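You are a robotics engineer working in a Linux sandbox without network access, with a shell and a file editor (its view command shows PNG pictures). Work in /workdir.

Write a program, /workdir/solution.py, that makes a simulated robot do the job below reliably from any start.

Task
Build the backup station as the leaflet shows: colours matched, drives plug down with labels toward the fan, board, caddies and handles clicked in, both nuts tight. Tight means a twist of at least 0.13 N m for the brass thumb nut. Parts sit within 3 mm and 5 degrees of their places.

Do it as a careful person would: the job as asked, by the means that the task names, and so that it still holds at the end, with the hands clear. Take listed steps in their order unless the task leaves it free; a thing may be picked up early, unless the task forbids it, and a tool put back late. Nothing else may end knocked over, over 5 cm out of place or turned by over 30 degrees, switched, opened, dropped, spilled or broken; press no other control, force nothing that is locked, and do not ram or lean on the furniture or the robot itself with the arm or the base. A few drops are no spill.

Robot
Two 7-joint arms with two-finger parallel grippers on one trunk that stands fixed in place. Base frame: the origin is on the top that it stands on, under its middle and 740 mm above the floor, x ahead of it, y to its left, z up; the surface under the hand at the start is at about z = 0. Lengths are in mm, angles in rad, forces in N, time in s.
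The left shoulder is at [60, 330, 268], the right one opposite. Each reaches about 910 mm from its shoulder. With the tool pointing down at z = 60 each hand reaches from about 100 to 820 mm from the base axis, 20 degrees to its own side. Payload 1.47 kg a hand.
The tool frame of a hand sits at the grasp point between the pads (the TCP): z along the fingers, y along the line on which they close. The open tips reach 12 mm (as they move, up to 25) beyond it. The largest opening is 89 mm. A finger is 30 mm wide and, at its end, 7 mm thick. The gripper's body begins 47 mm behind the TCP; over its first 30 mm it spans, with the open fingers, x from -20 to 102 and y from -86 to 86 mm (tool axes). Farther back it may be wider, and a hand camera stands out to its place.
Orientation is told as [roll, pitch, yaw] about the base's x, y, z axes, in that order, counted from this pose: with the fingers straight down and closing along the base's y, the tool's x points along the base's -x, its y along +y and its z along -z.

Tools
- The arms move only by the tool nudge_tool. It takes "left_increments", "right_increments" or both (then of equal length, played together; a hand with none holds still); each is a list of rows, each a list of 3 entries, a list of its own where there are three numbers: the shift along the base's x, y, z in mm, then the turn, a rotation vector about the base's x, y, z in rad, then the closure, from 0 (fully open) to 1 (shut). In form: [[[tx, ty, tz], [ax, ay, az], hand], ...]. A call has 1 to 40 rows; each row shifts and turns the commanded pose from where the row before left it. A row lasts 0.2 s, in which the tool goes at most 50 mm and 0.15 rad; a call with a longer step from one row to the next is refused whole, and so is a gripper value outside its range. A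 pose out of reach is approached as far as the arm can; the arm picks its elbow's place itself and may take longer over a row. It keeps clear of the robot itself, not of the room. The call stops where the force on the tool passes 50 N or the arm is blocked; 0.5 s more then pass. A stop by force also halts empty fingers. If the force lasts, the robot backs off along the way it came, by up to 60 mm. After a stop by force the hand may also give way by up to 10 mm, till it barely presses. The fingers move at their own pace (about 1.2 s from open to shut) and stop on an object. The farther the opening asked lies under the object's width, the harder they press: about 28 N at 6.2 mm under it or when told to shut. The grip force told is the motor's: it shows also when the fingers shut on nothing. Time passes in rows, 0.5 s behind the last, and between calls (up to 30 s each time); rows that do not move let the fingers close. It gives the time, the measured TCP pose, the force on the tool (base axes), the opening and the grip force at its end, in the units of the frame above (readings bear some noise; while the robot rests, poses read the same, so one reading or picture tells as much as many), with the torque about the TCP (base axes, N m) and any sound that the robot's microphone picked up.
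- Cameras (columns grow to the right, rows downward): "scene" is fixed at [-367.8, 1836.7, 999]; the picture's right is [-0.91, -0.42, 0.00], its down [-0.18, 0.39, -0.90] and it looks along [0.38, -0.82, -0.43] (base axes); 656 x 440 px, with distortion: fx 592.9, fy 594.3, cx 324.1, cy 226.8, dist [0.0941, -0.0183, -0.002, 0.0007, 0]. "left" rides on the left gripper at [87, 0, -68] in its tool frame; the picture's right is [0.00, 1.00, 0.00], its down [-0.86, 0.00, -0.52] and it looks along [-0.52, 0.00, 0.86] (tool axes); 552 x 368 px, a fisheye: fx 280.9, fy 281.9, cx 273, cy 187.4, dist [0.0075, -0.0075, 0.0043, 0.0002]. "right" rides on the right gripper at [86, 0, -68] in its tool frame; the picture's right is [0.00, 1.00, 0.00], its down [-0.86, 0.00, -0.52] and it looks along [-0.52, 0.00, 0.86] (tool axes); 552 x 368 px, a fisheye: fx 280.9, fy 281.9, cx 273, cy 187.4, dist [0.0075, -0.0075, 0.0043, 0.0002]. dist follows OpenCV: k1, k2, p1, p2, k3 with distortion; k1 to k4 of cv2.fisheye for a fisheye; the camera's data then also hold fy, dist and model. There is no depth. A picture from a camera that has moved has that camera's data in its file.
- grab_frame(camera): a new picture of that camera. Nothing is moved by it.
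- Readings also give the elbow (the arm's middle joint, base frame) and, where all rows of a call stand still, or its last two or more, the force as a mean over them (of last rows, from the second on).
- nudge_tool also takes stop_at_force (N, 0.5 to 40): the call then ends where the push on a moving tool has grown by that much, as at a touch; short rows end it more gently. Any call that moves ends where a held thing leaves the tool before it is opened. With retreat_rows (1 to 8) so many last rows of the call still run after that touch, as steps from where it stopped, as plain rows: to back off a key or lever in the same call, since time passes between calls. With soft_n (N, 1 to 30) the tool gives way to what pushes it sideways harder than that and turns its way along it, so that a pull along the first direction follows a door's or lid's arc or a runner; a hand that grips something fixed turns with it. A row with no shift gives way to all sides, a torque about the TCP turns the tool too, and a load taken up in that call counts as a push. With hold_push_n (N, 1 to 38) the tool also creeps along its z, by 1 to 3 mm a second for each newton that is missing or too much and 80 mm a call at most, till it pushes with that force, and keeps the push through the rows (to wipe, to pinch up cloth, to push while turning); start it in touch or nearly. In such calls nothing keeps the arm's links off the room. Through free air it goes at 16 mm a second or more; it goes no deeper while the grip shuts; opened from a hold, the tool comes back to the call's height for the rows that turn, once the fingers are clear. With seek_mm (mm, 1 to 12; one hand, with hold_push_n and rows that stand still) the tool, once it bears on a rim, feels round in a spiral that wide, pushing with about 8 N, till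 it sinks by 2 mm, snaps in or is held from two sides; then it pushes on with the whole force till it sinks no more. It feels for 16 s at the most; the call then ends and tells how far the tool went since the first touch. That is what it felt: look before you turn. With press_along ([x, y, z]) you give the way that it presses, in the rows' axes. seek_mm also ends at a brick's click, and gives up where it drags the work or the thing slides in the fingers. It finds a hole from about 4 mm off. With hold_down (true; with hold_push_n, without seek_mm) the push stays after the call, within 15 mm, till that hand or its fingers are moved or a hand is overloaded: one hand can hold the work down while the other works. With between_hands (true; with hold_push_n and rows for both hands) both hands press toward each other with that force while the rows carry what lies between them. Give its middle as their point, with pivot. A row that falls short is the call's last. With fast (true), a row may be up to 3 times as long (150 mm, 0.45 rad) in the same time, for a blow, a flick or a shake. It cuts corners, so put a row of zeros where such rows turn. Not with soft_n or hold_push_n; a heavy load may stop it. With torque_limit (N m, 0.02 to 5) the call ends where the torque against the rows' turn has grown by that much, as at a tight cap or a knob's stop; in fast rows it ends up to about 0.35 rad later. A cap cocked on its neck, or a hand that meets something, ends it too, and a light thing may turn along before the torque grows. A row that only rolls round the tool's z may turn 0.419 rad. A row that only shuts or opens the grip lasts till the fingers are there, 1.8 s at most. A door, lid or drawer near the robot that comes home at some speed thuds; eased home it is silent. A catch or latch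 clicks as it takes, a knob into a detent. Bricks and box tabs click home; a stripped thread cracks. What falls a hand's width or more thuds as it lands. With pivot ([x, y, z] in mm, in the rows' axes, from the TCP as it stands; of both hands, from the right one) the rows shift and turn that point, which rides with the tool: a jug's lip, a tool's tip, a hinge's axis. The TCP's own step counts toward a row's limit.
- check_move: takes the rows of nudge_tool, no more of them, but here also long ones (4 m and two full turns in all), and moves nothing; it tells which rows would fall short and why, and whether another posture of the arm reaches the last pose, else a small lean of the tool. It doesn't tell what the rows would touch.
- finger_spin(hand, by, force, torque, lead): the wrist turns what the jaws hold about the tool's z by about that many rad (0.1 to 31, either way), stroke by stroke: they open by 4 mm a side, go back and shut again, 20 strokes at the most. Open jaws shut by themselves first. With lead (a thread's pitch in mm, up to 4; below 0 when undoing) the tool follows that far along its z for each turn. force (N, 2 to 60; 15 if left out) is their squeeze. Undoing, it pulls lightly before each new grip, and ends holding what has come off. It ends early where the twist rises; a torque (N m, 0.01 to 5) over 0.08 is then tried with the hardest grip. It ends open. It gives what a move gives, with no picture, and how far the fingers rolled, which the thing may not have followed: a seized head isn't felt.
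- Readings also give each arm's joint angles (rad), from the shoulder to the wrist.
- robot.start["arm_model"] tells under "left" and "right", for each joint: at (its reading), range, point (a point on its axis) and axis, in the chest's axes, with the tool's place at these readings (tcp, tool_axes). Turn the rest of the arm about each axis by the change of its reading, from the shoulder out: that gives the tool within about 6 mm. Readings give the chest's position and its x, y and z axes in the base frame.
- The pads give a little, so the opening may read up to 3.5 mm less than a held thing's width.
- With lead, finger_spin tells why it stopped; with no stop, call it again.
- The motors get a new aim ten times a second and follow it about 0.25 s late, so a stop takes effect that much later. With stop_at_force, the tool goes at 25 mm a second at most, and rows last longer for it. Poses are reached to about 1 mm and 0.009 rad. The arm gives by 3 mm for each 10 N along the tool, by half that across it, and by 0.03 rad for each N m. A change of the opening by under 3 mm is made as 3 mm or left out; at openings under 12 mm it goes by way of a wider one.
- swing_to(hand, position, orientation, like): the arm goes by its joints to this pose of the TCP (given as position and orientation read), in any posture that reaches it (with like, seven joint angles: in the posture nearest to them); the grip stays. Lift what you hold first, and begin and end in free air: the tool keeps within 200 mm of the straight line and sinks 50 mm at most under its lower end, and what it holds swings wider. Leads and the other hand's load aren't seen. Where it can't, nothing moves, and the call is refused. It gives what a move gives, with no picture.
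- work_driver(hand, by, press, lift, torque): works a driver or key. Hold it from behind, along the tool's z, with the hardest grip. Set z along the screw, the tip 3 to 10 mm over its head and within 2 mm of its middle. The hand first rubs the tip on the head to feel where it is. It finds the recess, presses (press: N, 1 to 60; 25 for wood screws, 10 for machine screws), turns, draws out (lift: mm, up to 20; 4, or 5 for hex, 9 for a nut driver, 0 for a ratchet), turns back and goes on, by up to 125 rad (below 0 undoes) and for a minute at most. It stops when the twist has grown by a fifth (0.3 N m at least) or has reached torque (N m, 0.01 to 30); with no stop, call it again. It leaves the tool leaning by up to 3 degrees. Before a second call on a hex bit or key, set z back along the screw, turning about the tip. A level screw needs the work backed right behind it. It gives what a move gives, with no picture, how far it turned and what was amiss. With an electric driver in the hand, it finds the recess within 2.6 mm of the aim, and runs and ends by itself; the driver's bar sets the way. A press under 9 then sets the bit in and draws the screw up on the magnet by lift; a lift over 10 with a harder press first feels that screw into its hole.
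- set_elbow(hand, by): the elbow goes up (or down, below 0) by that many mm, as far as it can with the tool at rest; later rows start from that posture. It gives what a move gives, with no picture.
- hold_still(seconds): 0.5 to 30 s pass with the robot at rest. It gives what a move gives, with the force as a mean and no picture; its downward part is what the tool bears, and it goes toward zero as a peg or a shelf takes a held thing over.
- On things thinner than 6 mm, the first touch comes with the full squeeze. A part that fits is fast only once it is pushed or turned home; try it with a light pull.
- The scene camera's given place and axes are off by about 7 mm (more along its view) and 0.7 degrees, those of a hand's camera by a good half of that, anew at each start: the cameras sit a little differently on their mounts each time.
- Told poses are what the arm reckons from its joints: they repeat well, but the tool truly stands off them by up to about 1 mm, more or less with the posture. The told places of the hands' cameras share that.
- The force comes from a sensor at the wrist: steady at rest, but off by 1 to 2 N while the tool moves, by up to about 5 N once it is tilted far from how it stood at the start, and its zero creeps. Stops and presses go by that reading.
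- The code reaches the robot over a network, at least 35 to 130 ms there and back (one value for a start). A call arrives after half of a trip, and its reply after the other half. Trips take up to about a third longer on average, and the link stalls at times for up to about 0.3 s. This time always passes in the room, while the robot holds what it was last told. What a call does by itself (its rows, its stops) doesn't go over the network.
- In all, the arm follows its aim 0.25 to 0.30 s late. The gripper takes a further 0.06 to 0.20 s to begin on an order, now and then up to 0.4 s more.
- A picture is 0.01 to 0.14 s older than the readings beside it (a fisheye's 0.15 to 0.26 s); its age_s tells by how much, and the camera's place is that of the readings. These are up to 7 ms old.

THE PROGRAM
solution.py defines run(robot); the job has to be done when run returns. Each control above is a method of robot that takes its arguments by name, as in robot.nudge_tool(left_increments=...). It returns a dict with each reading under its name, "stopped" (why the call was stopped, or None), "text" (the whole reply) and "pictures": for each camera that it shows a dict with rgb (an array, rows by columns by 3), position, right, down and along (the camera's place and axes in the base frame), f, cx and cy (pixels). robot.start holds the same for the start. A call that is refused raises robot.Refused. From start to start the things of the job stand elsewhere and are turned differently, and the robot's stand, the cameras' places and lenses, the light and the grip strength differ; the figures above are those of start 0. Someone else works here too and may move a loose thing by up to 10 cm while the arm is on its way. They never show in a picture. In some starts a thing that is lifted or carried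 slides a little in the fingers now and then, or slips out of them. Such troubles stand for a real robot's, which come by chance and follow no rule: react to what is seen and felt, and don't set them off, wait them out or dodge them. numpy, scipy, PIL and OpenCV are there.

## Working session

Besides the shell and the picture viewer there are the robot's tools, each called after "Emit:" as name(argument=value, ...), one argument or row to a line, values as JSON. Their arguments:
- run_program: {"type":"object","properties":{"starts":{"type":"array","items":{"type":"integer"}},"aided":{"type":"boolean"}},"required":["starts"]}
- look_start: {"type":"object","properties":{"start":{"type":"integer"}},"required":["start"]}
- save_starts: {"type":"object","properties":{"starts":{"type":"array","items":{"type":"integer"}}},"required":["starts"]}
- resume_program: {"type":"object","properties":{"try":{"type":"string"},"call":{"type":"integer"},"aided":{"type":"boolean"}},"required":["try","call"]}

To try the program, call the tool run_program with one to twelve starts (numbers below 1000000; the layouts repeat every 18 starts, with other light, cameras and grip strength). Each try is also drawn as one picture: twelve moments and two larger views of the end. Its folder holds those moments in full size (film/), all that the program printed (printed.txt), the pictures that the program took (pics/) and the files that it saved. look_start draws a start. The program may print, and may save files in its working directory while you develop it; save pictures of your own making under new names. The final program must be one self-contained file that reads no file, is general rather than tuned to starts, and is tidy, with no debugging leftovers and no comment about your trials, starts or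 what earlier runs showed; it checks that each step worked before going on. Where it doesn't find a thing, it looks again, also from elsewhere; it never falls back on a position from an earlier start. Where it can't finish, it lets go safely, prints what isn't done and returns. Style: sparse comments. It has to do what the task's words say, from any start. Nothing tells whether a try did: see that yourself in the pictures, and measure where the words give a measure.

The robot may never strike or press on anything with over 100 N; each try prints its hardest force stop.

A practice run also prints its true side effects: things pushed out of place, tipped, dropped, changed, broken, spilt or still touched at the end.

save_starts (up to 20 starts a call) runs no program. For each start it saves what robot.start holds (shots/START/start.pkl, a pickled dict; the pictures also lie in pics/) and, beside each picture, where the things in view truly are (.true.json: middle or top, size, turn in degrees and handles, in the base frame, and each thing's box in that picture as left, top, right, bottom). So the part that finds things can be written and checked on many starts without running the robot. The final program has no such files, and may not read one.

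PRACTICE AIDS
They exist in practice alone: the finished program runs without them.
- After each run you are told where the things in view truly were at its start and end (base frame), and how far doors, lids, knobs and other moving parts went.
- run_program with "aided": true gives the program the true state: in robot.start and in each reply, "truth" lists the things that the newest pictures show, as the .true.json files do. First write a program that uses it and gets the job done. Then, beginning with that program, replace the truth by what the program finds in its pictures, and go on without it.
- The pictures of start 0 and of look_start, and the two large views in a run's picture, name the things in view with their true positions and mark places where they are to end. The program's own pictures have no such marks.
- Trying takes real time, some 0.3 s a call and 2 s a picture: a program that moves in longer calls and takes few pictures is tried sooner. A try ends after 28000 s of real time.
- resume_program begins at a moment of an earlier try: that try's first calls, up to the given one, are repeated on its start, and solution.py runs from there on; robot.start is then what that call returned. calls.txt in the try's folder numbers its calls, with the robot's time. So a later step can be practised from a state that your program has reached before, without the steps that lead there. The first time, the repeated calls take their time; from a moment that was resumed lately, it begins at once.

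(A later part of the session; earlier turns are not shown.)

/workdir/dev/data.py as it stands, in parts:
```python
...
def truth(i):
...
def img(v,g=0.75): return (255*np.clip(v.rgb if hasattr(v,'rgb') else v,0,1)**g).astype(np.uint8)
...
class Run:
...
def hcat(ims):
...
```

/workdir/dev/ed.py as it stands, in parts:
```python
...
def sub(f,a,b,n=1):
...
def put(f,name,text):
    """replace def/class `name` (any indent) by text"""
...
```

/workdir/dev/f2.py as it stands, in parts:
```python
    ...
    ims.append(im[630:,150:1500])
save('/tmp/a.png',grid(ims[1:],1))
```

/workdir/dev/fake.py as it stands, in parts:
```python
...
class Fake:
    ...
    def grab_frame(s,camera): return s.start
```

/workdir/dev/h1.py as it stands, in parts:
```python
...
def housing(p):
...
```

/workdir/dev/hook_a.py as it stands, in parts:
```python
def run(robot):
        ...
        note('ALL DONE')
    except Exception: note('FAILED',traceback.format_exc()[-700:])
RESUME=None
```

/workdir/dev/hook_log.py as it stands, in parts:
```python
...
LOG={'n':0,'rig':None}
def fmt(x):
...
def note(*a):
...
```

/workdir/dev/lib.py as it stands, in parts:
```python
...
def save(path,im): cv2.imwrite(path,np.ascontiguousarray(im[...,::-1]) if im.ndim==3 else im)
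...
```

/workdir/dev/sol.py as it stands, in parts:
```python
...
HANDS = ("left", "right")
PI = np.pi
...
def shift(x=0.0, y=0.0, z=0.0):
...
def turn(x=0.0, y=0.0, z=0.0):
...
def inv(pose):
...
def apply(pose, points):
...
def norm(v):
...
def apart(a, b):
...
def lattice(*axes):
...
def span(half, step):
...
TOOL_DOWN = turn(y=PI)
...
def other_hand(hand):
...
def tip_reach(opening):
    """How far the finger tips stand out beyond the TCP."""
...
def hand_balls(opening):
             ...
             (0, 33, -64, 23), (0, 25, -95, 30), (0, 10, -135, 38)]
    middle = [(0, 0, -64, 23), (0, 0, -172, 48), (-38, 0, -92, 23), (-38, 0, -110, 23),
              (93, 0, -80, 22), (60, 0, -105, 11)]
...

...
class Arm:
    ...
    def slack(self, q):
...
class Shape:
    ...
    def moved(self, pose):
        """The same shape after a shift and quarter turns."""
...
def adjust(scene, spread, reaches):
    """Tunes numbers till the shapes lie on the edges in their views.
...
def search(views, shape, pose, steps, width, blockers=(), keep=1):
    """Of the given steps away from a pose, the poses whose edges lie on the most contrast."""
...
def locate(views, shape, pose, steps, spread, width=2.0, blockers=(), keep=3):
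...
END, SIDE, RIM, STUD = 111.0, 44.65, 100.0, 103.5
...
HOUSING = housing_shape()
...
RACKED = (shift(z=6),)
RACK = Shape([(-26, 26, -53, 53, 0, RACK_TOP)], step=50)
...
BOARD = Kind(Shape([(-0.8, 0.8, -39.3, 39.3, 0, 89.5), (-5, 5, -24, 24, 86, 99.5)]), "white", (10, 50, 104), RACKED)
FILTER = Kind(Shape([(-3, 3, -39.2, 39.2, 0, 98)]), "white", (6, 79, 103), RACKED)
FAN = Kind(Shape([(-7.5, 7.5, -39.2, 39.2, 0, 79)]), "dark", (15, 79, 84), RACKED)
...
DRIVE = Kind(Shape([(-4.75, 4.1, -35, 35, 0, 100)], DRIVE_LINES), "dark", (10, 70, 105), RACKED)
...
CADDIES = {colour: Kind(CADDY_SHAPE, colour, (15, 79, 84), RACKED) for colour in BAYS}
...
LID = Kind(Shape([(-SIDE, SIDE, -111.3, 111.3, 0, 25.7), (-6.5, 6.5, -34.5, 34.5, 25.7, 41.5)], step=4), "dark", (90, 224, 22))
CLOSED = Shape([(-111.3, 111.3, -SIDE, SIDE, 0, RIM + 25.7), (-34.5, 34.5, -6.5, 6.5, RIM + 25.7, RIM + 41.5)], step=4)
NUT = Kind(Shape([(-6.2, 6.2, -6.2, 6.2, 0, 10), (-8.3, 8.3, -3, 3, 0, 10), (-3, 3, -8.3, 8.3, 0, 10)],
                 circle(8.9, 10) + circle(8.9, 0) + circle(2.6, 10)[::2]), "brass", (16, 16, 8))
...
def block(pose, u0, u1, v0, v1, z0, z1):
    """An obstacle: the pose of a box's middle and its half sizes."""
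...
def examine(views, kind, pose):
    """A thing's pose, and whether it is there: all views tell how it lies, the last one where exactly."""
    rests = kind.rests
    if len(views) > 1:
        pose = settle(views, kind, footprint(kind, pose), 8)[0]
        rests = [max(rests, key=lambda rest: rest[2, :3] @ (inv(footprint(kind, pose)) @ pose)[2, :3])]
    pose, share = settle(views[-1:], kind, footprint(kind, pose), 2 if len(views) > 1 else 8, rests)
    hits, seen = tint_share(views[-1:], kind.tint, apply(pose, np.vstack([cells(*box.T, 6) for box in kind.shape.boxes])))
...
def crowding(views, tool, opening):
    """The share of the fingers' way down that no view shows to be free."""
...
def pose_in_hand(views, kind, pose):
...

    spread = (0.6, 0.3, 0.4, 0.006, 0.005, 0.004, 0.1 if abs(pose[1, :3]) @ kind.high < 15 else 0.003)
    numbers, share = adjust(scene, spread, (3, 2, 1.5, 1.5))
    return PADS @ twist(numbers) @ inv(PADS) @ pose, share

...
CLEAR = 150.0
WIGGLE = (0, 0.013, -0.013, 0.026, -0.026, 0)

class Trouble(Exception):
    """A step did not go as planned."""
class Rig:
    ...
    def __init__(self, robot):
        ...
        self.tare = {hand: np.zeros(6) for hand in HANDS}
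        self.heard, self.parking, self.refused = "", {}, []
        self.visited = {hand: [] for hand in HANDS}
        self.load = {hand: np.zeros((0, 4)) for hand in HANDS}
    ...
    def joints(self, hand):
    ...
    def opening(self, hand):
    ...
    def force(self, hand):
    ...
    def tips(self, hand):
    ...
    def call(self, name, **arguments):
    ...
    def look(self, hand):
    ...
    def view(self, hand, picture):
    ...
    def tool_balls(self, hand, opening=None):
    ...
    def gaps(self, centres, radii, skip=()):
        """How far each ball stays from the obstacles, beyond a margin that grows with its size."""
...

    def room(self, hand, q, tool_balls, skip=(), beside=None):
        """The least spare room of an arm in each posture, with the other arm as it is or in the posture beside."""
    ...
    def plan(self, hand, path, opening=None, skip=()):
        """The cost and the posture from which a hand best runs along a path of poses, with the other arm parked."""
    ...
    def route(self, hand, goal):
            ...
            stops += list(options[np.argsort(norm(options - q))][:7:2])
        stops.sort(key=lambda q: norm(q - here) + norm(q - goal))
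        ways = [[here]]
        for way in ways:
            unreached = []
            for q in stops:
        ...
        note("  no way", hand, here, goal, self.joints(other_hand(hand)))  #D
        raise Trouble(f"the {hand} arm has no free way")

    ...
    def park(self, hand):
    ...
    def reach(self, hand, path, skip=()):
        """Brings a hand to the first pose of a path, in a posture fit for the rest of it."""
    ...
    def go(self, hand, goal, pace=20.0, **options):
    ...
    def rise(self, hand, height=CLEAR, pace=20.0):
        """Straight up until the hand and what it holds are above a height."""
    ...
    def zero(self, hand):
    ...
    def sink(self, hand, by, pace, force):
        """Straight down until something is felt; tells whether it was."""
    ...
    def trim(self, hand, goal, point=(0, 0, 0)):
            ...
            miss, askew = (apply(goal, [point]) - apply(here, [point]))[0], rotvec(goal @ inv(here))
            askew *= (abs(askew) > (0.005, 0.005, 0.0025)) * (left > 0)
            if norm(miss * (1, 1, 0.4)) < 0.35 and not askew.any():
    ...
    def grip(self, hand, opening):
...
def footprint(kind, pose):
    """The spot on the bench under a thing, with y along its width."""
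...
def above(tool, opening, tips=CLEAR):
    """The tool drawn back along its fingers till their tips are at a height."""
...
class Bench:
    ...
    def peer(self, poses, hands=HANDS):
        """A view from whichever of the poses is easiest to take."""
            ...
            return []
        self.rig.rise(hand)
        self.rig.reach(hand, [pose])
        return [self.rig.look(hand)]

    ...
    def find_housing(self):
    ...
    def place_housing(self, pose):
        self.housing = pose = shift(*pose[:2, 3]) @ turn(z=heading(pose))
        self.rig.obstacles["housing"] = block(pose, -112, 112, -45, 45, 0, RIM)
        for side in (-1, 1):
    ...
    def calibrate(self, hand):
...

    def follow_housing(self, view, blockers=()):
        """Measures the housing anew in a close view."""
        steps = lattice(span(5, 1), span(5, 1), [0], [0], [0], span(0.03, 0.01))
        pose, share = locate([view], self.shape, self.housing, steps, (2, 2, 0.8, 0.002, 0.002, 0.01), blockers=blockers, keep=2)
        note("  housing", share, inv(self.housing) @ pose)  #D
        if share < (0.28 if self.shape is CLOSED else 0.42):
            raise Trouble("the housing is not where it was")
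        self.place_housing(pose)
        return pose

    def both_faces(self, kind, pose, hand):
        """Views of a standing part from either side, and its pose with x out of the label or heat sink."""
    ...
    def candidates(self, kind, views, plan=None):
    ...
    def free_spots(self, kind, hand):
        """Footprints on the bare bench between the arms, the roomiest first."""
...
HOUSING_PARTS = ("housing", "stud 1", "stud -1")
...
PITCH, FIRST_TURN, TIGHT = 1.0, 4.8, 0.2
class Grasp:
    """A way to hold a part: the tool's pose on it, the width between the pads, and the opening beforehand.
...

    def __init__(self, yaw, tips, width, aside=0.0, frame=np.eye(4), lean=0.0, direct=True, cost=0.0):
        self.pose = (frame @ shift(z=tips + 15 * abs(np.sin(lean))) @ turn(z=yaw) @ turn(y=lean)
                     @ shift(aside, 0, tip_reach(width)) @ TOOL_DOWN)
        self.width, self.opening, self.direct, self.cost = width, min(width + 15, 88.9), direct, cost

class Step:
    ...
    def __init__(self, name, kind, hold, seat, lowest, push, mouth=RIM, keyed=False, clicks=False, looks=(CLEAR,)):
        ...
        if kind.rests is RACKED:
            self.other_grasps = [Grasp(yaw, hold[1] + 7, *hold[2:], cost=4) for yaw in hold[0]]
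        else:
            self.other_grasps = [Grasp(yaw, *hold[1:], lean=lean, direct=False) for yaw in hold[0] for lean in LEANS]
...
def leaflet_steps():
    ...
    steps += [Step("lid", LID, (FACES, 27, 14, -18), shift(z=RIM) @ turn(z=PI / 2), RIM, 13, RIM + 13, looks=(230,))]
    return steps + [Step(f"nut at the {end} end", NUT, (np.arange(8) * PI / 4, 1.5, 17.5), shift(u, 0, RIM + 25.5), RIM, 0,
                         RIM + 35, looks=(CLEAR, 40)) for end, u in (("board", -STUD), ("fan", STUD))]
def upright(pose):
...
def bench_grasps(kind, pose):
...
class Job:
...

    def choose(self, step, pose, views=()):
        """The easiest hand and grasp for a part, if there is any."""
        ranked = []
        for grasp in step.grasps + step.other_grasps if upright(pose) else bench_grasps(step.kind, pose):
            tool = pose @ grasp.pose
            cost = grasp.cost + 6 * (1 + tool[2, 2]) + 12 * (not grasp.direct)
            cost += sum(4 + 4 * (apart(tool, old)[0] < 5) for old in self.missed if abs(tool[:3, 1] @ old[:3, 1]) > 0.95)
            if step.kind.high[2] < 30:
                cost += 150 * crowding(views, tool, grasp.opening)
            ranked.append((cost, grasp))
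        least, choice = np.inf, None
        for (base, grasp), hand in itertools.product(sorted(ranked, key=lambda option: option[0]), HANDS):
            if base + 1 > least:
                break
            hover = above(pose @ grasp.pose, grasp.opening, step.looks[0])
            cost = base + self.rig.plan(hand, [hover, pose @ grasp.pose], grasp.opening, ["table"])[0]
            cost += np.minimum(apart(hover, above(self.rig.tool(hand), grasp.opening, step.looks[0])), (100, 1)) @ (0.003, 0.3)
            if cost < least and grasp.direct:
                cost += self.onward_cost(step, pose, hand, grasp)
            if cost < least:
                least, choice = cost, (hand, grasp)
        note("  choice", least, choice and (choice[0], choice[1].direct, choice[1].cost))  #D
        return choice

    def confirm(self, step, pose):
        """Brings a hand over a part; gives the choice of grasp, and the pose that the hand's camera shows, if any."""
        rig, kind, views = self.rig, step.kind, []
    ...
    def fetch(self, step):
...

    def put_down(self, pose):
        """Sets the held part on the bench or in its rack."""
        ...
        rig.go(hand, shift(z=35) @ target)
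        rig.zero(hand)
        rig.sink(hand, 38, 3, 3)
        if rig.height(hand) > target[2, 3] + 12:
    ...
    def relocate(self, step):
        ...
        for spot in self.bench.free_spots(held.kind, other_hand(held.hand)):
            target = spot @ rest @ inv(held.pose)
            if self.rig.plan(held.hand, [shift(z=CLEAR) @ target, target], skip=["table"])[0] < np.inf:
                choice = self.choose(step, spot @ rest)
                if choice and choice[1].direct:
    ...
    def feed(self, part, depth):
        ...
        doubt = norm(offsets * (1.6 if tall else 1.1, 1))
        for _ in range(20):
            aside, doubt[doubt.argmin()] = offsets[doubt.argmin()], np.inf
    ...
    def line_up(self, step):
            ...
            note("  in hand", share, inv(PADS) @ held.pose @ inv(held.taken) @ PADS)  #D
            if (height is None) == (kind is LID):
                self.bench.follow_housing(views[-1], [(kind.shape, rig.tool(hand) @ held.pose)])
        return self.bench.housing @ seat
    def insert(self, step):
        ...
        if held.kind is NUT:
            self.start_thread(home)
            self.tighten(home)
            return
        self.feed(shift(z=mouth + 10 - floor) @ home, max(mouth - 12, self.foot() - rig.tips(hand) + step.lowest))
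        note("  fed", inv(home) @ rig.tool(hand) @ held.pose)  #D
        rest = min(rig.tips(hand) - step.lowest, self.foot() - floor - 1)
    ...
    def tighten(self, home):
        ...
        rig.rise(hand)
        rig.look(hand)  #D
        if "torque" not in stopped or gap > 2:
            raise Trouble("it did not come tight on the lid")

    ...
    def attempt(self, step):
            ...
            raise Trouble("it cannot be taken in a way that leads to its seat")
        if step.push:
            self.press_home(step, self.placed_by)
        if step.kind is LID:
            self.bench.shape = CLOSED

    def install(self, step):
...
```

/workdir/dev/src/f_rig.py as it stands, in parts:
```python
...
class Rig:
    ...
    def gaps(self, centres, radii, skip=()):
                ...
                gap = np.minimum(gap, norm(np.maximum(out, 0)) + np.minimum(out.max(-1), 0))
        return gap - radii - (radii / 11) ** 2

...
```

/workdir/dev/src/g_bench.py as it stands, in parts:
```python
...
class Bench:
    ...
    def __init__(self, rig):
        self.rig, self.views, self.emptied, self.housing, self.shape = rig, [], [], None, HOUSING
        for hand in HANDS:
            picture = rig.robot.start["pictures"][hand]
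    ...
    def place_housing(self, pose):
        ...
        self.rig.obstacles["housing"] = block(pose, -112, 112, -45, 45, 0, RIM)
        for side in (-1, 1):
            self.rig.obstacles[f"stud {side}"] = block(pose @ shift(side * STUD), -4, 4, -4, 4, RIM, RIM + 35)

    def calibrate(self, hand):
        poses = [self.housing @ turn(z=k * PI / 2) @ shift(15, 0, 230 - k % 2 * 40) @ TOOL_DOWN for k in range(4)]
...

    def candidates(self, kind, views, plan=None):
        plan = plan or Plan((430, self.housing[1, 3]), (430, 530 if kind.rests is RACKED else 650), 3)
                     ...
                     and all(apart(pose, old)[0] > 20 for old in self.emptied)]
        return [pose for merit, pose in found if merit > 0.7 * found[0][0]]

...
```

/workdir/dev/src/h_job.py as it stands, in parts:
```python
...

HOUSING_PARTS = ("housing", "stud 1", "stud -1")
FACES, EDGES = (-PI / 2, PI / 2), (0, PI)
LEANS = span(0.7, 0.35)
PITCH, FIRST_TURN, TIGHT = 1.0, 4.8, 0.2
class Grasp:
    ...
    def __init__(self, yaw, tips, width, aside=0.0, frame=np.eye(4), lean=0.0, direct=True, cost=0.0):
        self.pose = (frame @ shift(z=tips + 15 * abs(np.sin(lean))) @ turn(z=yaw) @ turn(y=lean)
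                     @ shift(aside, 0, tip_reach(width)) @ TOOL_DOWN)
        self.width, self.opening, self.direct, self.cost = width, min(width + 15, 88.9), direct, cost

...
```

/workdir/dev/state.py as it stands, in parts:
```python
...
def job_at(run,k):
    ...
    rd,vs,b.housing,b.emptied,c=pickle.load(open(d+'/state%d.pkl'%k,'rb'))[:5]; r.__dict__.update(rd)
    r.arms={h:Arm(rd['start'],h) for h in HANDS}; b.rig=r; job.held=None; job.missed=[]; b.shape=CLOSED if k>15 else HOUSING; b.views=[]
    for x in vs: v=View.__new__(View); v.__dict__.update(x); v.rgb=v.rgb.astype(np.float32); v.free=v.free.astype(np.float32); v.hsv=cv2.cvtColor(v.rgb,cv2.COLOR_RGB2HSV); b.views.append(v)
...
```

```bash
cd /workdir/dev; cp -r src /tmp/src_021; cat > e.py <<'E'
from ed import *
sub('b_arm.py','(-38, 0, -92, 23), (-38, 0, -110, 23)','(-38, 0, -97, 23), (-38, 0, -110, 23)')
# drive yaw
put('e_find.py','settle','''
def settle(views, kind, spot, doubt=6.0, rests=None, sway=None):
    """The pose in which a thing near a spot on the bench best matches the views, and how well it does."""
    best, sway = (spot, 0.0), sway or doubt / kind.patch[1] * (kind.patch[1] > kind.patch[0])
    steps = lattice(span(doubt, 1), span(doubt, 1), [0], [0], [0], np.unique(np.linspace(-1.5, 1.5, 9) * sway))
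    for rest in rests or kind.rests:
        pose, share = locate(views, kind.shape.moved(rest), spot, steps, (3, 3, 0.2, 0.002, 0.002, sway + 1e-4),
                             blockers=[(RACK, spot)] * (kind.rests is RACKED))
        best = max(best, (pose @ rest, share), key=lambda found: found[1])
    return best
''')
sub('e_find.py','''    rests = kind.rests
    if len(views) > 1:
        pose = settle(views, kind, footprint(kind, pose), 8)[0]
''','''    rests, doubt, sway = kind.rests, 8, None
    if len(views) > 1:
        pose, doubt = settle(views, kind, footprint(kind, pose), 8)[0], 2
        sway = 0.002 if kind.rests is RACKED else None
''')
sub('e_find.py','footprint(kind, pose), 2 if len(views) > 1 else 8, rests)','footprint(kind, pose), doubt, rests, sway)')
sub('e_find.py','''    spread = (0.6, 0.3, 0.4, 0.006, 0.005, 0.004, 0.1 if abs(pose[1, :3]) @ kind.high < 15 else 0.003)
    numbers, share = adjust(scene, spread, (3, 2, 1.5, 1.5))
''','''    if abs(pose[1, :3]) @ kind.high < 15:
        numbers, share = adjust(scene, (0.6, 0.3, 0.4, 0.006, 0.005, 0.004, 0.1), (3, 2, 1.5, 1.5))
    else:
        numbers, share = adjust(scene, (0.6, 0.3, 0.4, 0.006, 0.005, 0.02, 0.003), (4, 3, 2, 1.5, 1.5))
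''')
# routes
sub('f_rig.py','WIGGLE = (0, 0.013, -0.013, 0.026, -0.026, 0)','WIGGLE = (0, 0.014, -0.014, 0.03, -0.03, 0)')
sub('f_rig.py','''        stops.sort(key=lambda q: norm(q - here) + norm(q - goal))
''','''        stops.sort(key=lambda q: norm(q - here) + norm(q - goal))
        strewn = self.dice.permutation(np.linspace(here, goal, 300)) + self.dice.normal(0, (0.35,) * 6 + (0.05,), (300, 7))
        stops += list(strewn[(arm.slack(strewn) > 0.08) & (self.room(hand, strewn, self.tool_balls(hand)) > 25)][:40])
''')
sub('f_rig.py','''        self.heard, self.parking, self.refused = "", {}, []
''','''        self.heard, self.parking, self.refused, self.dice = "", {}, [], np.random.default_rng(0)
''')
sub('f_rig.py','''        raise Trouble(f"the {hand} arm has no free way")''','''        self.refused.append((hand, goal))
        raise Trouble(f"the {hand} arm has no free way")''')
sub('f_rig.py','(abs(askew) > (0.005, 0.005, 0.0025)) * (left > 0)','(abs(askew) > (0.007, 0.007, 0.004)) * (left > 1)')
sub('f_rig.py','''    def room(self, hand, q''','''    def leeway(self, tool, opening):
        """The spare room round a hand that is down among the things."""
        balls = hand_balls(opening)
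        return self.gaps(apply(tool, balls[:, :3]), balls[:, 3], ("table", "things")).min()

    def room(self, hand, q''')
# housing
sub('g_bench.py','block(pose, -112, 112, -45, 45, 0, RIM)','block(pose, -112, 112, -45, 45, 0, self.shape.boxes[0, 2, 1])')
put('g_bench.py','follow_housing','''
    def follow_housing(self, view, blockers=()):
        """Measures the housing anew in a close view."""
        for scale in (1, 3, 8):
            steps = lattice(span(5 * scale, scale ** 0.5), span(5 * scale, scale ** 0.5), [0], [0], [0], span(0.03 * scale, 0.01 * scale ** 0.5))
            pose, share = locate([view], self.shape, self.housing, steps, (2, 2, 0.8, 0.002, 0.002, 0.01), blockers=blockers, keep=2)
            note("  housing", share, inv(self.housing) @ pose)  #D
            if share > (0.28 if self.shape is CLOSED else 0.42):
                return self.place_housing(pose)
        raise Trouble("the housing is not where it was")
''')
# grasps
sub('h_job.py','lean=0.0, direct=True, cost=0.0):','lean=0.0, direct=True, cost=0.0, spare=15):')
sub('h_job.py','min(width + 15, 88.9)','min(width + spare, 88.9)')
sub('h_job.py','''            self.other_grasps = [Grasp(yaw, hold[1] + 7, *hold[2:], cost=4) for yaw in hold[0]]
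''','''            asides = hold[3:] or ((0,) if kind is DRIVE else (0, -16, 16))
            self.other_grasps = [Grasp(yaw, hold[1] + up, hold[2], aside, cost=2 + up / 3)
                                 for yaw, up, aside in lattice(hold[0], (0, 7), asides)]
        elif kind is NUT:
            self.other_grasps = [Grasp(yaw, *hold[1:], aside, lean=lean, direct=False, cost=abs(aside) / 8, spare=9)
                                 for yaw, lean, aside in lattice(np.arange(32) * PI / 16, span(0.7, 0.1), (0, -8, 8))
                                 if lean * aside <= 0]
''')
put('h_job.py','choose','''
    def choose(self, step, pose, views=()):
        """The easiest hand and grasp for a part, if there is any."""
        grasps = step.grasps + step.other_grasps if upright(pose) else bench_grasps(step.kind, pose)
        ranked = [(grasp.cost + 6 * (1 + (pose @ grasp.pose)[2, 2]) + 12 * (not grasp.direct), grasp) for grasp in grasps]
        least, choice = np.inf, None
        for base, grasp in sorted(ranked, key=lambda option: option[0]):
            if base + 1 > least:
                break
            tool = pose @ grasp.pose
            leeway = self.rig.leeway(tool, grasp.opening)
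            base += max(4 - leeway, 0) if leeway > 0 else np.inf
            base += sum(4 + 4 * (apart(tool, old)[0] < 5) for old in self.missed if abs(tool[:3, 1] @ old[:3, 1]) > 0.95)
            if base < least and step.kind.high[2] < 30:
                base += 150 * crowding(views, tool, grasp.opening)
            for hand in HANDS * bool(base + 1 < least):
                hover = above(tool, grasp.opening, step.looks[0])
                cost = base + self.rig.plan(hand, [hover, tool], grasp.opening, ["table"])[0]
                cost += np.minimum(apart(hover, above(self.rig.tool(hand), grasp.opening, step.looks[0])), (100, 1)) @ (0.003, 0.3)
                if cost < least and grasp.direct:
                    cost += self.onward_cost(step, pose, hand, grasp)
                if cost < least:
                    least, choice = cost, (hand, grasp)
        note("  choice", least, choice and (choice[0], choice[1].direct, choice[1].cost))  #D
        return choice
''')
sub('h_job.py','''            if (height is None) == (kind is LID):
''','''            if height and kind is not LID:
''')
sub('h_job.py','for _ in range(20):','for _ in range(11):')
sub('h_job.py','''            self.start_thread(home)
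            self.tighten(home)
            return
''','''            self.start_thread(home)
            self.let_go(held, 6)
            self.placed_by = hand
            return
''')
put('h_job.py','tighten','''
    def tighten(self, step, hand):
        rig = self.rig
        if rig.tips(hand) > step.mouth:
            grasp = Grasp(0, 5, 17.5)
            seat = self.best_seat(step, hand, grasp.pose, grasp.opening)[1]
            path = self.seat_path(NUT, grasp.pose, seat)
            rig.grip(hand, grasp.opening)
            rig.reach(hand, path, skip=HOUSING_PARTS)
            rig.go(hand, path[2], 4, stop_at_force=5)
        for _ in range(5):
            stopped = rig.call("finger_spin", hand=hand, by=25, lead=PITCH, torque=TIGHT) or ""
            note("  spin", rig.tips(hand) - step.seats[0][2, 3], rig.force(hand), rig.opening(hand), stopped)  #D
            if stopped:
                break
        rig.grip(hand, 30)
        rig.rise(hand)
        if "torque" not in stopped:
            raise Trouble("it did not come tight")
''')
sub('h_job.py','shift(u, 0, RIM + 25.5), RIM, 0,','shift(u, 0, RIM + 25.5), RIM, 3,')
sub('h_job.py','''        rig.look(hand)  #D
        rig.zero(hand)
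        if not rig.sink(hand, rig.tips(hand) - top - 6''','''        rig.zero(hand)
        if not rig.sink(hand, rig.tips(hand) - top - 6''')
sub('h_job.py','''        rig.rise(hand)
        if abs(proud) > 3''','''        rig.rise(hand)
        rig.look(hand)  #D
        if abs(proud) > 3''')
sub('h_job.py','''        if step.push:
            self.press_home(step, self.placed_by)
        if step.kind is LID:
            self.bench.shape = CLOSED
''','''        if step.kind is NUT:
            self.tighten(step, self.placed_by)
        self.press_home(step, self.placed_by)
        if step.kind is LID:
            self.bench.shape = CLOSED
            self.bench.place_housing(self.bench.housing)
''')
s=open('src/h_job.py').read()+'''
    def withdraw(self):
        """Sets down what is still held and brings both hands clear."""
        for _ in range(3):
            try:
                self.recover()
                if self.held:
                    self.put_back()
                for hand in HANDS:
                    self.rig.park(hand)
                return
            except Trouble as trouble:
                print(f"withdrawing: {trouble}")

    def put_back(self):
        held, pose = self.held, self.held.origin
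        held.origin = None
        if pose is None:
            poses = [spot @ held.kind.rests[0] for spot in self.bench.free_spots(held.kind, other_hand(held.hand))]
            pose = next((pose for pose in poses if self.can_put(pose)), None)
        if pose is None:
            raise Trouble("there is no free place to put the part down")
        self.put_down(pose)


def run(robot):
    job, steps = Job(robot), leaflet_steps()
    try:
        job.bench.find_housing()
        for hand in HANDS:
            job.bench.calibrate(hand)
        while steps:
            job.install(steps[0])
            print(f"{steps.pop(0).name}: done")
    except Trouble as trouble:
        print(f"Stopped because {trouble}. Not done: {', '.join(step.name for step in steps)}.")
    job.withdraw()
'''
open('src/h_job.py','w').write(s)
sub('h_job.py','''            target = spot @ rest @ inv(held.pose)
            if self.rig.plan(held.hand, [shift(z=CLEAR) @ target, target], skip=["table"])[0] < np.inf:
''','''            if self.can_put(spot @ rest):
''')
sub('h_job.py','''    def put_down(self, pose):''','''    def can_put(self, pose):
        target = pose @ inv(self.held.pose)
        return self.rig.plan(self.held.hand, [shift(z=CLEAR) @ target, target], skip=["table"])[0] < np.inf

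    def put_down(self, pose):''')
E
./py e.py; cat > mk <<'E'
#!/bin/bash
# mk [hooks] | mk final: concatenate src/*.py to dev/sol.py and solution.py
cd /workdir/dev; first=1; for f in src/*.py; do [ $first = 1 ] || printf '\n\n'; first=0; cat $f; done > sol.py
if [ "$1" = final ]; then grep -v '#D$' sol.py > ../solution.py; exit; fi
cp sol.py ../solution.py
if [ -n "$1" ]; then printf '\n\n' >> ../solution.py; cat "$@" >> ../solution.py; fi
E
sed -i "s/^    except Exception: note('FAILED',traceback.format_exc()\[-700:\])/&\n    try: job.withdraw()\n    except Exception: note('FAILED',traceback.format_exc()[-700:])/" hook_a.py
./mk hook_log.py hook_a.py; cat > t.py <<'E'
from state import *
j=job_at('020_start86',4); r=j.rig; s=leaflet_steps()[4]
p=j.bench.candidates(s.kind,j.bench.views)[0]; j.choose(s,p)
j=job_at('020_start82',17); r=j.rig; s=leaflet_steps()[17]; j.bench.place_housing(j.bench.housing)
t=time.time(); p=j.bench.housing@shift(11,75.7); c=j.choose(s,p); print(time.time()-t, c and (r.leeway(p@c[1].pose,c[1].opening),fmt(c[1].pose@TOOL_DOWN)))
j=job_at('020_start75',16); r=j.rig; r.dice=np.random.default_rng(0)
a=np.array([-0.06,-0.84,0.11,2.33,0.08,1.65,0.03]); b=np.array([0.42,0.77,-0.57,1.22,0.77,1.33,1.34]); setq(r,'right',a)
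for _ in range(3): t=time.time(); print(fmt(r.route('right',b)),time.time()-t)
E
./py t.py
```

```text
  candidates [[0.48 [391.1 -206.2]] [0.21 [422.1 -223.8]]]
  choice 5.17 [right True 2.00]
  choice inf None
0.1958789825439453 None
[[0.27 -0.50 0.59 2.15 0.20 1.35 0.77] [0.71 0.29 -0.20 1.32 0.76 1.89 1.18] [0.42 0.77 -0.57 1.22 0.77 1.33 1.34]] 2.6719298362731934
[[-0.16 -0.29 0.55 2.03 0.18 1.36 0.97] [0.78 -0.12 0.13 1.44 0.49 1.39 0.81] [0.42 0.77 -0.57 1.22 0.77 1.33 1.34]] 3.175636053085327
[[0.27 -0.50 0.59 2.15 0.20 1.35 0.77] [0.46 -0.03 0.49 1.91 -0.50 1.10 0.49] [0.42 0.77 -0.57 1.22 0.77 1.33 1.34]] 2.733309030532837
```

```bash
cd /workdir/dev; cat > t.py <<'E'
from state import *
j=job_at('020_start82',17); r=j.rig; s=leaflet_steps()[17]; H=j.bench.housing; j.bench.place_housing(H)
p=H@shift(11,75.7,0)
o=sorted([(r.leeway(p@g.pose,g.opening),k) for k,g in enumerate(s.other_grasps)])[-3:]; print(o)
b=hand_balls(26); G=lattice(np.arange(64)*PI/32,span(0.9,0.05),(0,),(-10,-8,0,8))
T=np.array([p@shift(z=1.5+15*abs(np.sin(l))+20*abs(ro))@turn(z=y)@turn(y=l)@turn(x=ro)@shift(a,0,25)@TOOL_DOWN for y,l,ro,a in G])
g=r.gaps(apply(T,b[:,:3]),b[:,3],('table','things')).min(1)
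for k in np.argsort(-g)[:6]: print(g[k].round(1),G[k].round(2),why(r,T[k],26),[r.plan(h,[T[k]],26,['table','housing'])[0] for h in HANDS],[r.plan(h,[T[k]],26,['table','housing','leaflet'])[0] for h in HANDS])
E
./py t.py | sed 's/np.float64//g; s/array//g; s/  */ /g'
```

```text
[((-5.798001604365095), 104), ((-2.5958830307322263), 348), ((-2.3925363757405638), 132)]
-1.4 [ 0.79 0.5 0. -10. ] {'housing': ((-1.4), ([ 93., 0., -80., 22.])), 'leaflet': ((-0.8), ([-38., 0., -97., 23.]))} [inf, inf] [(1.3650681848843385), (0.3084285488403323)]
-1.4 [ 2.36 0.5 0. -10. ] {'housing': ((-1.4), ([ 93., 0., -80., 22.])), 'leaflet': ((-1.0), ([-38., 0., -97., 23.]))} [inf, inf] [(0.3058468177406931), (0.9825992829005847)]
-2.4 [ 0.79 0.5 0. -8. ] {'housing': ((-2.2), ([ 93., 0., -80., 22.])), 'leaflet': ((-2.4), ([-38., 0., -97., 23.]))} [inf, inf] [(1.4205759838930239), (0.30863484893743526)]
-2.6 [ 2.36 0.5 0. -8. ] {'housing': ((-2.2), ([ 93., 0., -80., 22.])), 'leaflet': ((-2.6), ([-38., 0., -97., 23.]))} [inf, inf] [(0.30609306186070206), (0.9859694710513158)]
-2.9 [ 0.69 0.55 0. -8. ] {'housing': ((-2.0), ([ 0., -56., -48., 9.])), 'leaflet': ((-2.9), ([ 0., 0., -172., 48.]))} [inf, inf] [inf, (0.3178999732654896)]
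-3.1 [ 2.45 0.55 0. -10. ] {'housing': ((-3.1), ([ 0., 56., -48., 9.])), 'leaflet': ((-1.7), ([ 0., 0., -172., 48.]))} [inf, inf] [(0.3110356715450179), (0.8621130540549071)]
```

```bash
cd /workdir/dev; cat > t.py <<'E'
from state import *
j=job_at('020_start82',17); r=j.rig; s=leaflet_steps()[17]; H=j.bench.housing
p=H@shift(11,75.7,0)
b=hand_balls(25); G=lattice(np.arange(64)*PI/32,span(0.9,0.05))
for top in (100,125.7):
  r.obstacles['housing']=block(H,-112,112,-44.7,44.7,0,top)
  for tips,c in ((1,4),(1,1),(3,1),(5,1)):
    T=np.array([p@shift(z=tips)@turn(z=y)@shift(np.sign(l)*c)@turn(y=l)@shift(-15*np.sign(l),0,25)@TOOL_DOWN for y,l in G])
    g=r.gaps(apply(T,b[:,:3]),b[:,3],('table','things')).min(1)
    k=g.argmax(); print(top,tips,c,g[k].round(1),G[k].round(2),why(r,T[k],25))
R=Run('020_start82')
ks=[int(re.search(r' p(\d+) ',l)[1]) for l in open('../runs/020_start82/log.txt') if 'offered' in l]
save('/tmp/a.png',hcat([img(R[k]) for k in ks[0:3:2]]))
E
./py t.py | sed 's/np.float64//g; s/array//g; s/  */ /g'; ls ../runs/020_start82/film
```

```text
100 1 4 3.5 [1.37 0.25] {}
100 1 1 3.2 [1.57 0.25] {}
100 3 1 3.8 [1.57 0.3 ] {}
100 5 1 3.8 [1.57 0.3 ] {}
125.7 1 4 -4.1 [0.69 0.55] {'housing': ((-2.7), ([ 0., -55., -48., 9.])), 'leaflet': ((-4.1), ([ 0., 0., -172., 48.]))}
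125.7 1 1 -4.7 [0.69 0.55] {'housing': ((-4.7), ([ 0., -55., -48., 9.])), 'leaflet': ((-2.5), ([ 0., 0., -172., 48.]))}
125.7 3 1 -4.7 [0.69 0.55] {'housing': ((-4.7), ([ 0., -55., -48., 9.])), 'leaflet': ((-1.5), ([ 0., 0., -172., 48.]))}
125.7 5 1 -2.8 [0.79 0.5 ] {'housing': ((-2.8), ([ 93., 0., -80., 22.])), 'leaflet': ((0.6), ([-38., 0., -97., 23.]))}
00_0s.png
01_56s.png
02_106s.png
03_168s.png
04_263s.png
05_402s.png
06_646s.png
07_801s.png
08_985s.png
09_1276s.png
10_1576s.png
11_1939s.png
```

View /tmp/a.png

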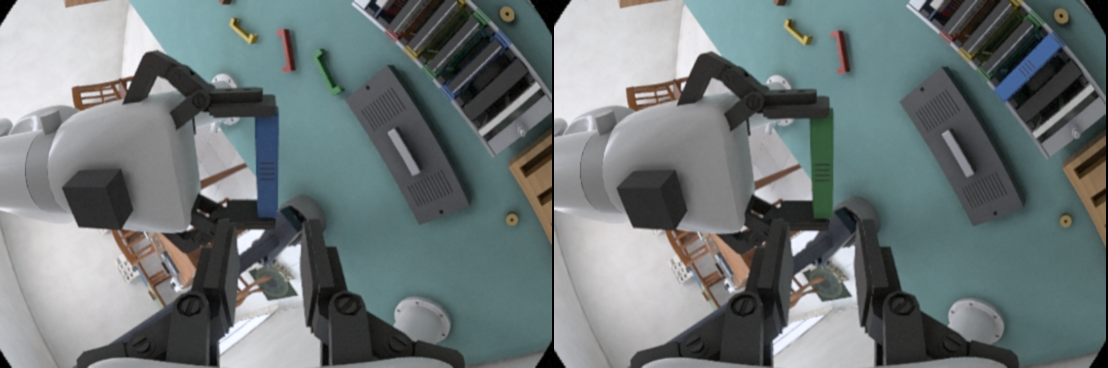

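```bash
cd /workdir/dev; cat > e.py <<'E'
from ed import *
sub('h_job.py','''        self.pose = (frame @ shift(z=tips + 15 * abs(np.sin(lean))) @ turn(z=yaw) @ turn(y=lean)
                     @ shift(aside, 0, tip_reach(width)) @ TOOL_DOWN)
''','''        corner = 15 * np.sign(lean)
        self.pose = (frame @ turn(z=yaw) @ shift(aside + corner - np.clip(45 * lean, -11, 11), 0, tips) @ turn(y=lean)
                     @ shift(-corner, 0, tip_reach(width)) @ TOOL_DOWN)
''')
sub('h_job.py','''[Grasp(yaw, *hold[1:], aside, lean=lean, direct=False, cost=abs(aside) / 8, spare=9)
                                 for yaw, lean, aside in lattice(np.arange(32) * PI / 16, span(0.7, 0.1), (0, -8, 8))
                                 if lean * aside <= 0]''','''[Grasp(yaw, *hold[1:], lean=lean, direct=False, spare=9)
                                 for yaw, lean in lattice(np.arange(32) * PI / 16, LEANS)]''')
sub('h_job.py','LEANS = span(0.7, 0.35)','LEANS = span(0.75, 0.1)')
sub('h_job.py','("housing", "stud 1", "stud -1")','("housing", "contents", "stud 1", "stud -1")')
sub('f_rig.py','gap - radii - (radii / 11) ** 2','gap - radii - np.maximum((radii / 11) ** 2 - 2, 0)')
sub('h_job.py','max(4 - leeway, 0) if','max(3 - leeway / 2, 0) if')
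sub('g_bench.py','''        for side in (-1, 1):
            self.rig.obstacles[f"stud''','''        long, wide = (35, 7) if self.shape is CLOSED else (86, 39)
        self.rig.obstacles["contents"] = block(pose, -long, long, -wide, wide, 0, self.filled)
        for side in (-1, 1):
            self.rig.obstacles[f"stud''')
sub('g_bench.py','''        self.rig, self.views, self.emptied, self.housing, self.shape = rig, [], [], None, HOUSING
''','''        self.rig, self.views, self.emptied, self.standing = rig, [], [], []
        self.housing, self.shape, self.filled = None, HOUSING, 0
''')
sub('g_bench.py','''    def calibrate(self, hand):''','''    def fill_housing(self, height):
        self.filled, self.shape = height, CLOSED if height > RIM + 30 else HOUSING
        self.place_housing(self.housing)

    def map_racks(self):
        """Notes the parts that stand in the racks, and the piece of rack under each."""
        for kind in (BOARD, FILTER, FAN, DRIVE, *CADDIES.values()):
            found = self.candidates(kind, self.views, weakest=0.4)
            row = [pose for pose in found if abs((inv(found[0]) @ pose)[[1, 1], [0, 3]] / (0.15, 12)).max() < 1]
            for pose in row[:5 if kind is DRIVE else 1]:
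                if all(apart(pose, known)[0] > 15 for _, known in self.standing):
                    self.rig.obstacles[f"rack {len(self.standing)}"] = block(footprint(kind, pose), *RACK.boxes.ravel())
                    self.standing.append((kind, pose))
        note("racks", [pose[:2, 3].round() for _, pose in self.standing])  #D

    def calibrate(self, hand):''')
sub('g_bench.py','def candidates(self, kind, views, plan=None):','def candidates(self, kind, views, plan=None, weakest=0.7):')
sub('g_bench.py','if merit > 0.7 * found[0][0]]','if merit > weakest * found[0][0]]')
E
./py e.py; ./mk hook_log.py hook_a.py; sed -i 's/b.views=\[\]/b.views=[]; b.standing=[]; b.filled=141.5 if k>15 else 122 if k else 0; r.dice=np.random.default_rng(0)/' state.py; cat > t.py <<'E'
from state import *
sol.note=lambda *a:0
for d in sorted(glob.glob('../runs/01[89]*')+glob.glob('../runs/020*')):
    n=int(d.split('start')[1]); j=job_at(d[8:],0); t=time.time(); j.bench.map_racks()
    T=np.array([x['centre'][:2] for x in truth(n) if x['centre'][2]>40 and 'hous' not in x['name']])
    P=np.array([p[:2,3] for k,p in j.bench.standing])
    print(n,len(P),len(T),norm(P[:,None]-T).min(1).round().astype(int),round(time.time()-t))
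E
./py t.py
```

```text
36 11 10 [36  2  2  1  2  1 17  1  1  0  1] 9
37 12 10 [37  1  1  2  3  2  1 27  2  3  2  2] 8
38 12 10 [37  1  1  1  2  1  1 22  1  0  1  0] 8
40 11 10 [36  1  1  0  1  1  1  1  0  1  0] 8
43 11 10 [36  1  1  2  2  2  2  1  1  1  1] 8
47 10 10 [37  1  1  2  2  2  0  1  1  1] 7
36 11 10 [36  2  2  1  2  1 24  1  1  0  1] 8
37 11 10 [36  3  1  1  1  1  3  1  2  1  1] 8
56 11 10 [36  0  0  2  2  2  1  1  1  0  1] 9
57 10 10 [37  2  1  1  2  2  1  1  1  1] 7
58 11 10 [37  1  1  0  1  1  1  1  0  1  1] 9
61 11 10 [35  2  1  2  2  2  2  2  1  1  1] 8
65 8 10 [36  1  5  6  1  1  1  2] 7
71 10 10 [36  2  2  3  2  2  2  2  1  2] 7
75 11 10 [37  2  1  1  1  1  1  1  0  1  0] 8
76 11 10 [36  0  1  2  1  0  1  0  0  0  0] 9
77 11 10 [37  1  1  0  1  1  1  0  1  1  1] 8
78 9 10 [36  1  1  1  2  0  1  0  1] 8
80 10 10 [36  2  1  2  1  1  1  1  1  1] 7
82 10 10 [37  1  1  1  0  1  1  1  0  0] 8
84 10 10 [37  1  0  1  0  4  0  0  0  1] 7
85 11 10 [37  2  1  5  1  1  2  2  1  2  2] 8
86 11 10 [36  0  1  3  3  2  2  0  1  1  0] 10
87 11 10 [37  1  1  2  0  1  3  2  1  2  1] 10
```

```bash
cd /workdir/dev; cat > hook_drop.py <<'E'
def run(robot):
    job=Job(robot); b=job.bench; r=job.rig; r.start={k:robot.start[k] for k in ('arm_model','chest position')}
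    LOG['extra']=lambda:(b.housing,None)
    b.find_housing()
    for h in HANDS: b.calibrate(h)
    b.map_racks(); S=leaflet_steps(); g=np.random.default_rng(int(abs(r.joints('left')).sum()*1000))
    for n,k in enumerate([int(g.integers(2)),2,int(g.integers(3,7)),7,int(g.integers(11,15)),15,16]):
        s=S[k]; note('==',s.name); job.missed,job.last_seen=[],None
        vs=[dict(v.__dict__,rgb=v.rgb.astype(np.float16),free=v.free>0,hsv=0,masks={}) for v in b.views]
        if n==0: pickle.dump(({k:v for k,v in r.__dict__.items() if k not in ('robot','arms','last')},vs,b.housing,b.emptied,LOG['c']),open('state0.pkl','wb'))
        try:
            job.fetch(s); held=job.held; h=held.hand
            r.go(h,shift(z=-g.uniform(0,90))@r.tool(h)@turn(y=g.normal(0,0.03)))
            note('  drop',k,r.tool(h)@held.pose); at=r.tool(h)[:2,3]
            job.let_go(held,6); r.call('hold_still',seconds=1.5); r.rise(h); r.grip(h,88)
            for yaw in (PI,PI/2,-PI/2,0):
                b.peer([shift(*at)@turn(z=yaw+d)@shift(-40,0,260)@TOOL_DOWN for d in (-0.5,0,0.5)],[h])
            t=robot.grab_frame(camera='scene').get('truth') or []
            note('  truth',[x for x in (t if isinstance(t,list) else t['things']) if norm(np.array(x['centre'][:2])-at)<200 and s.name.split()[-1 if k!=7 else 0] in x['name']])
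        except Exception: note('FAILED',traceback.format_exc()[-300:]); job.recover()
        if job.held: break
    job.withdraw()
E
./mk hook_log.py hook_drop.py
```

```text
(no output)
```

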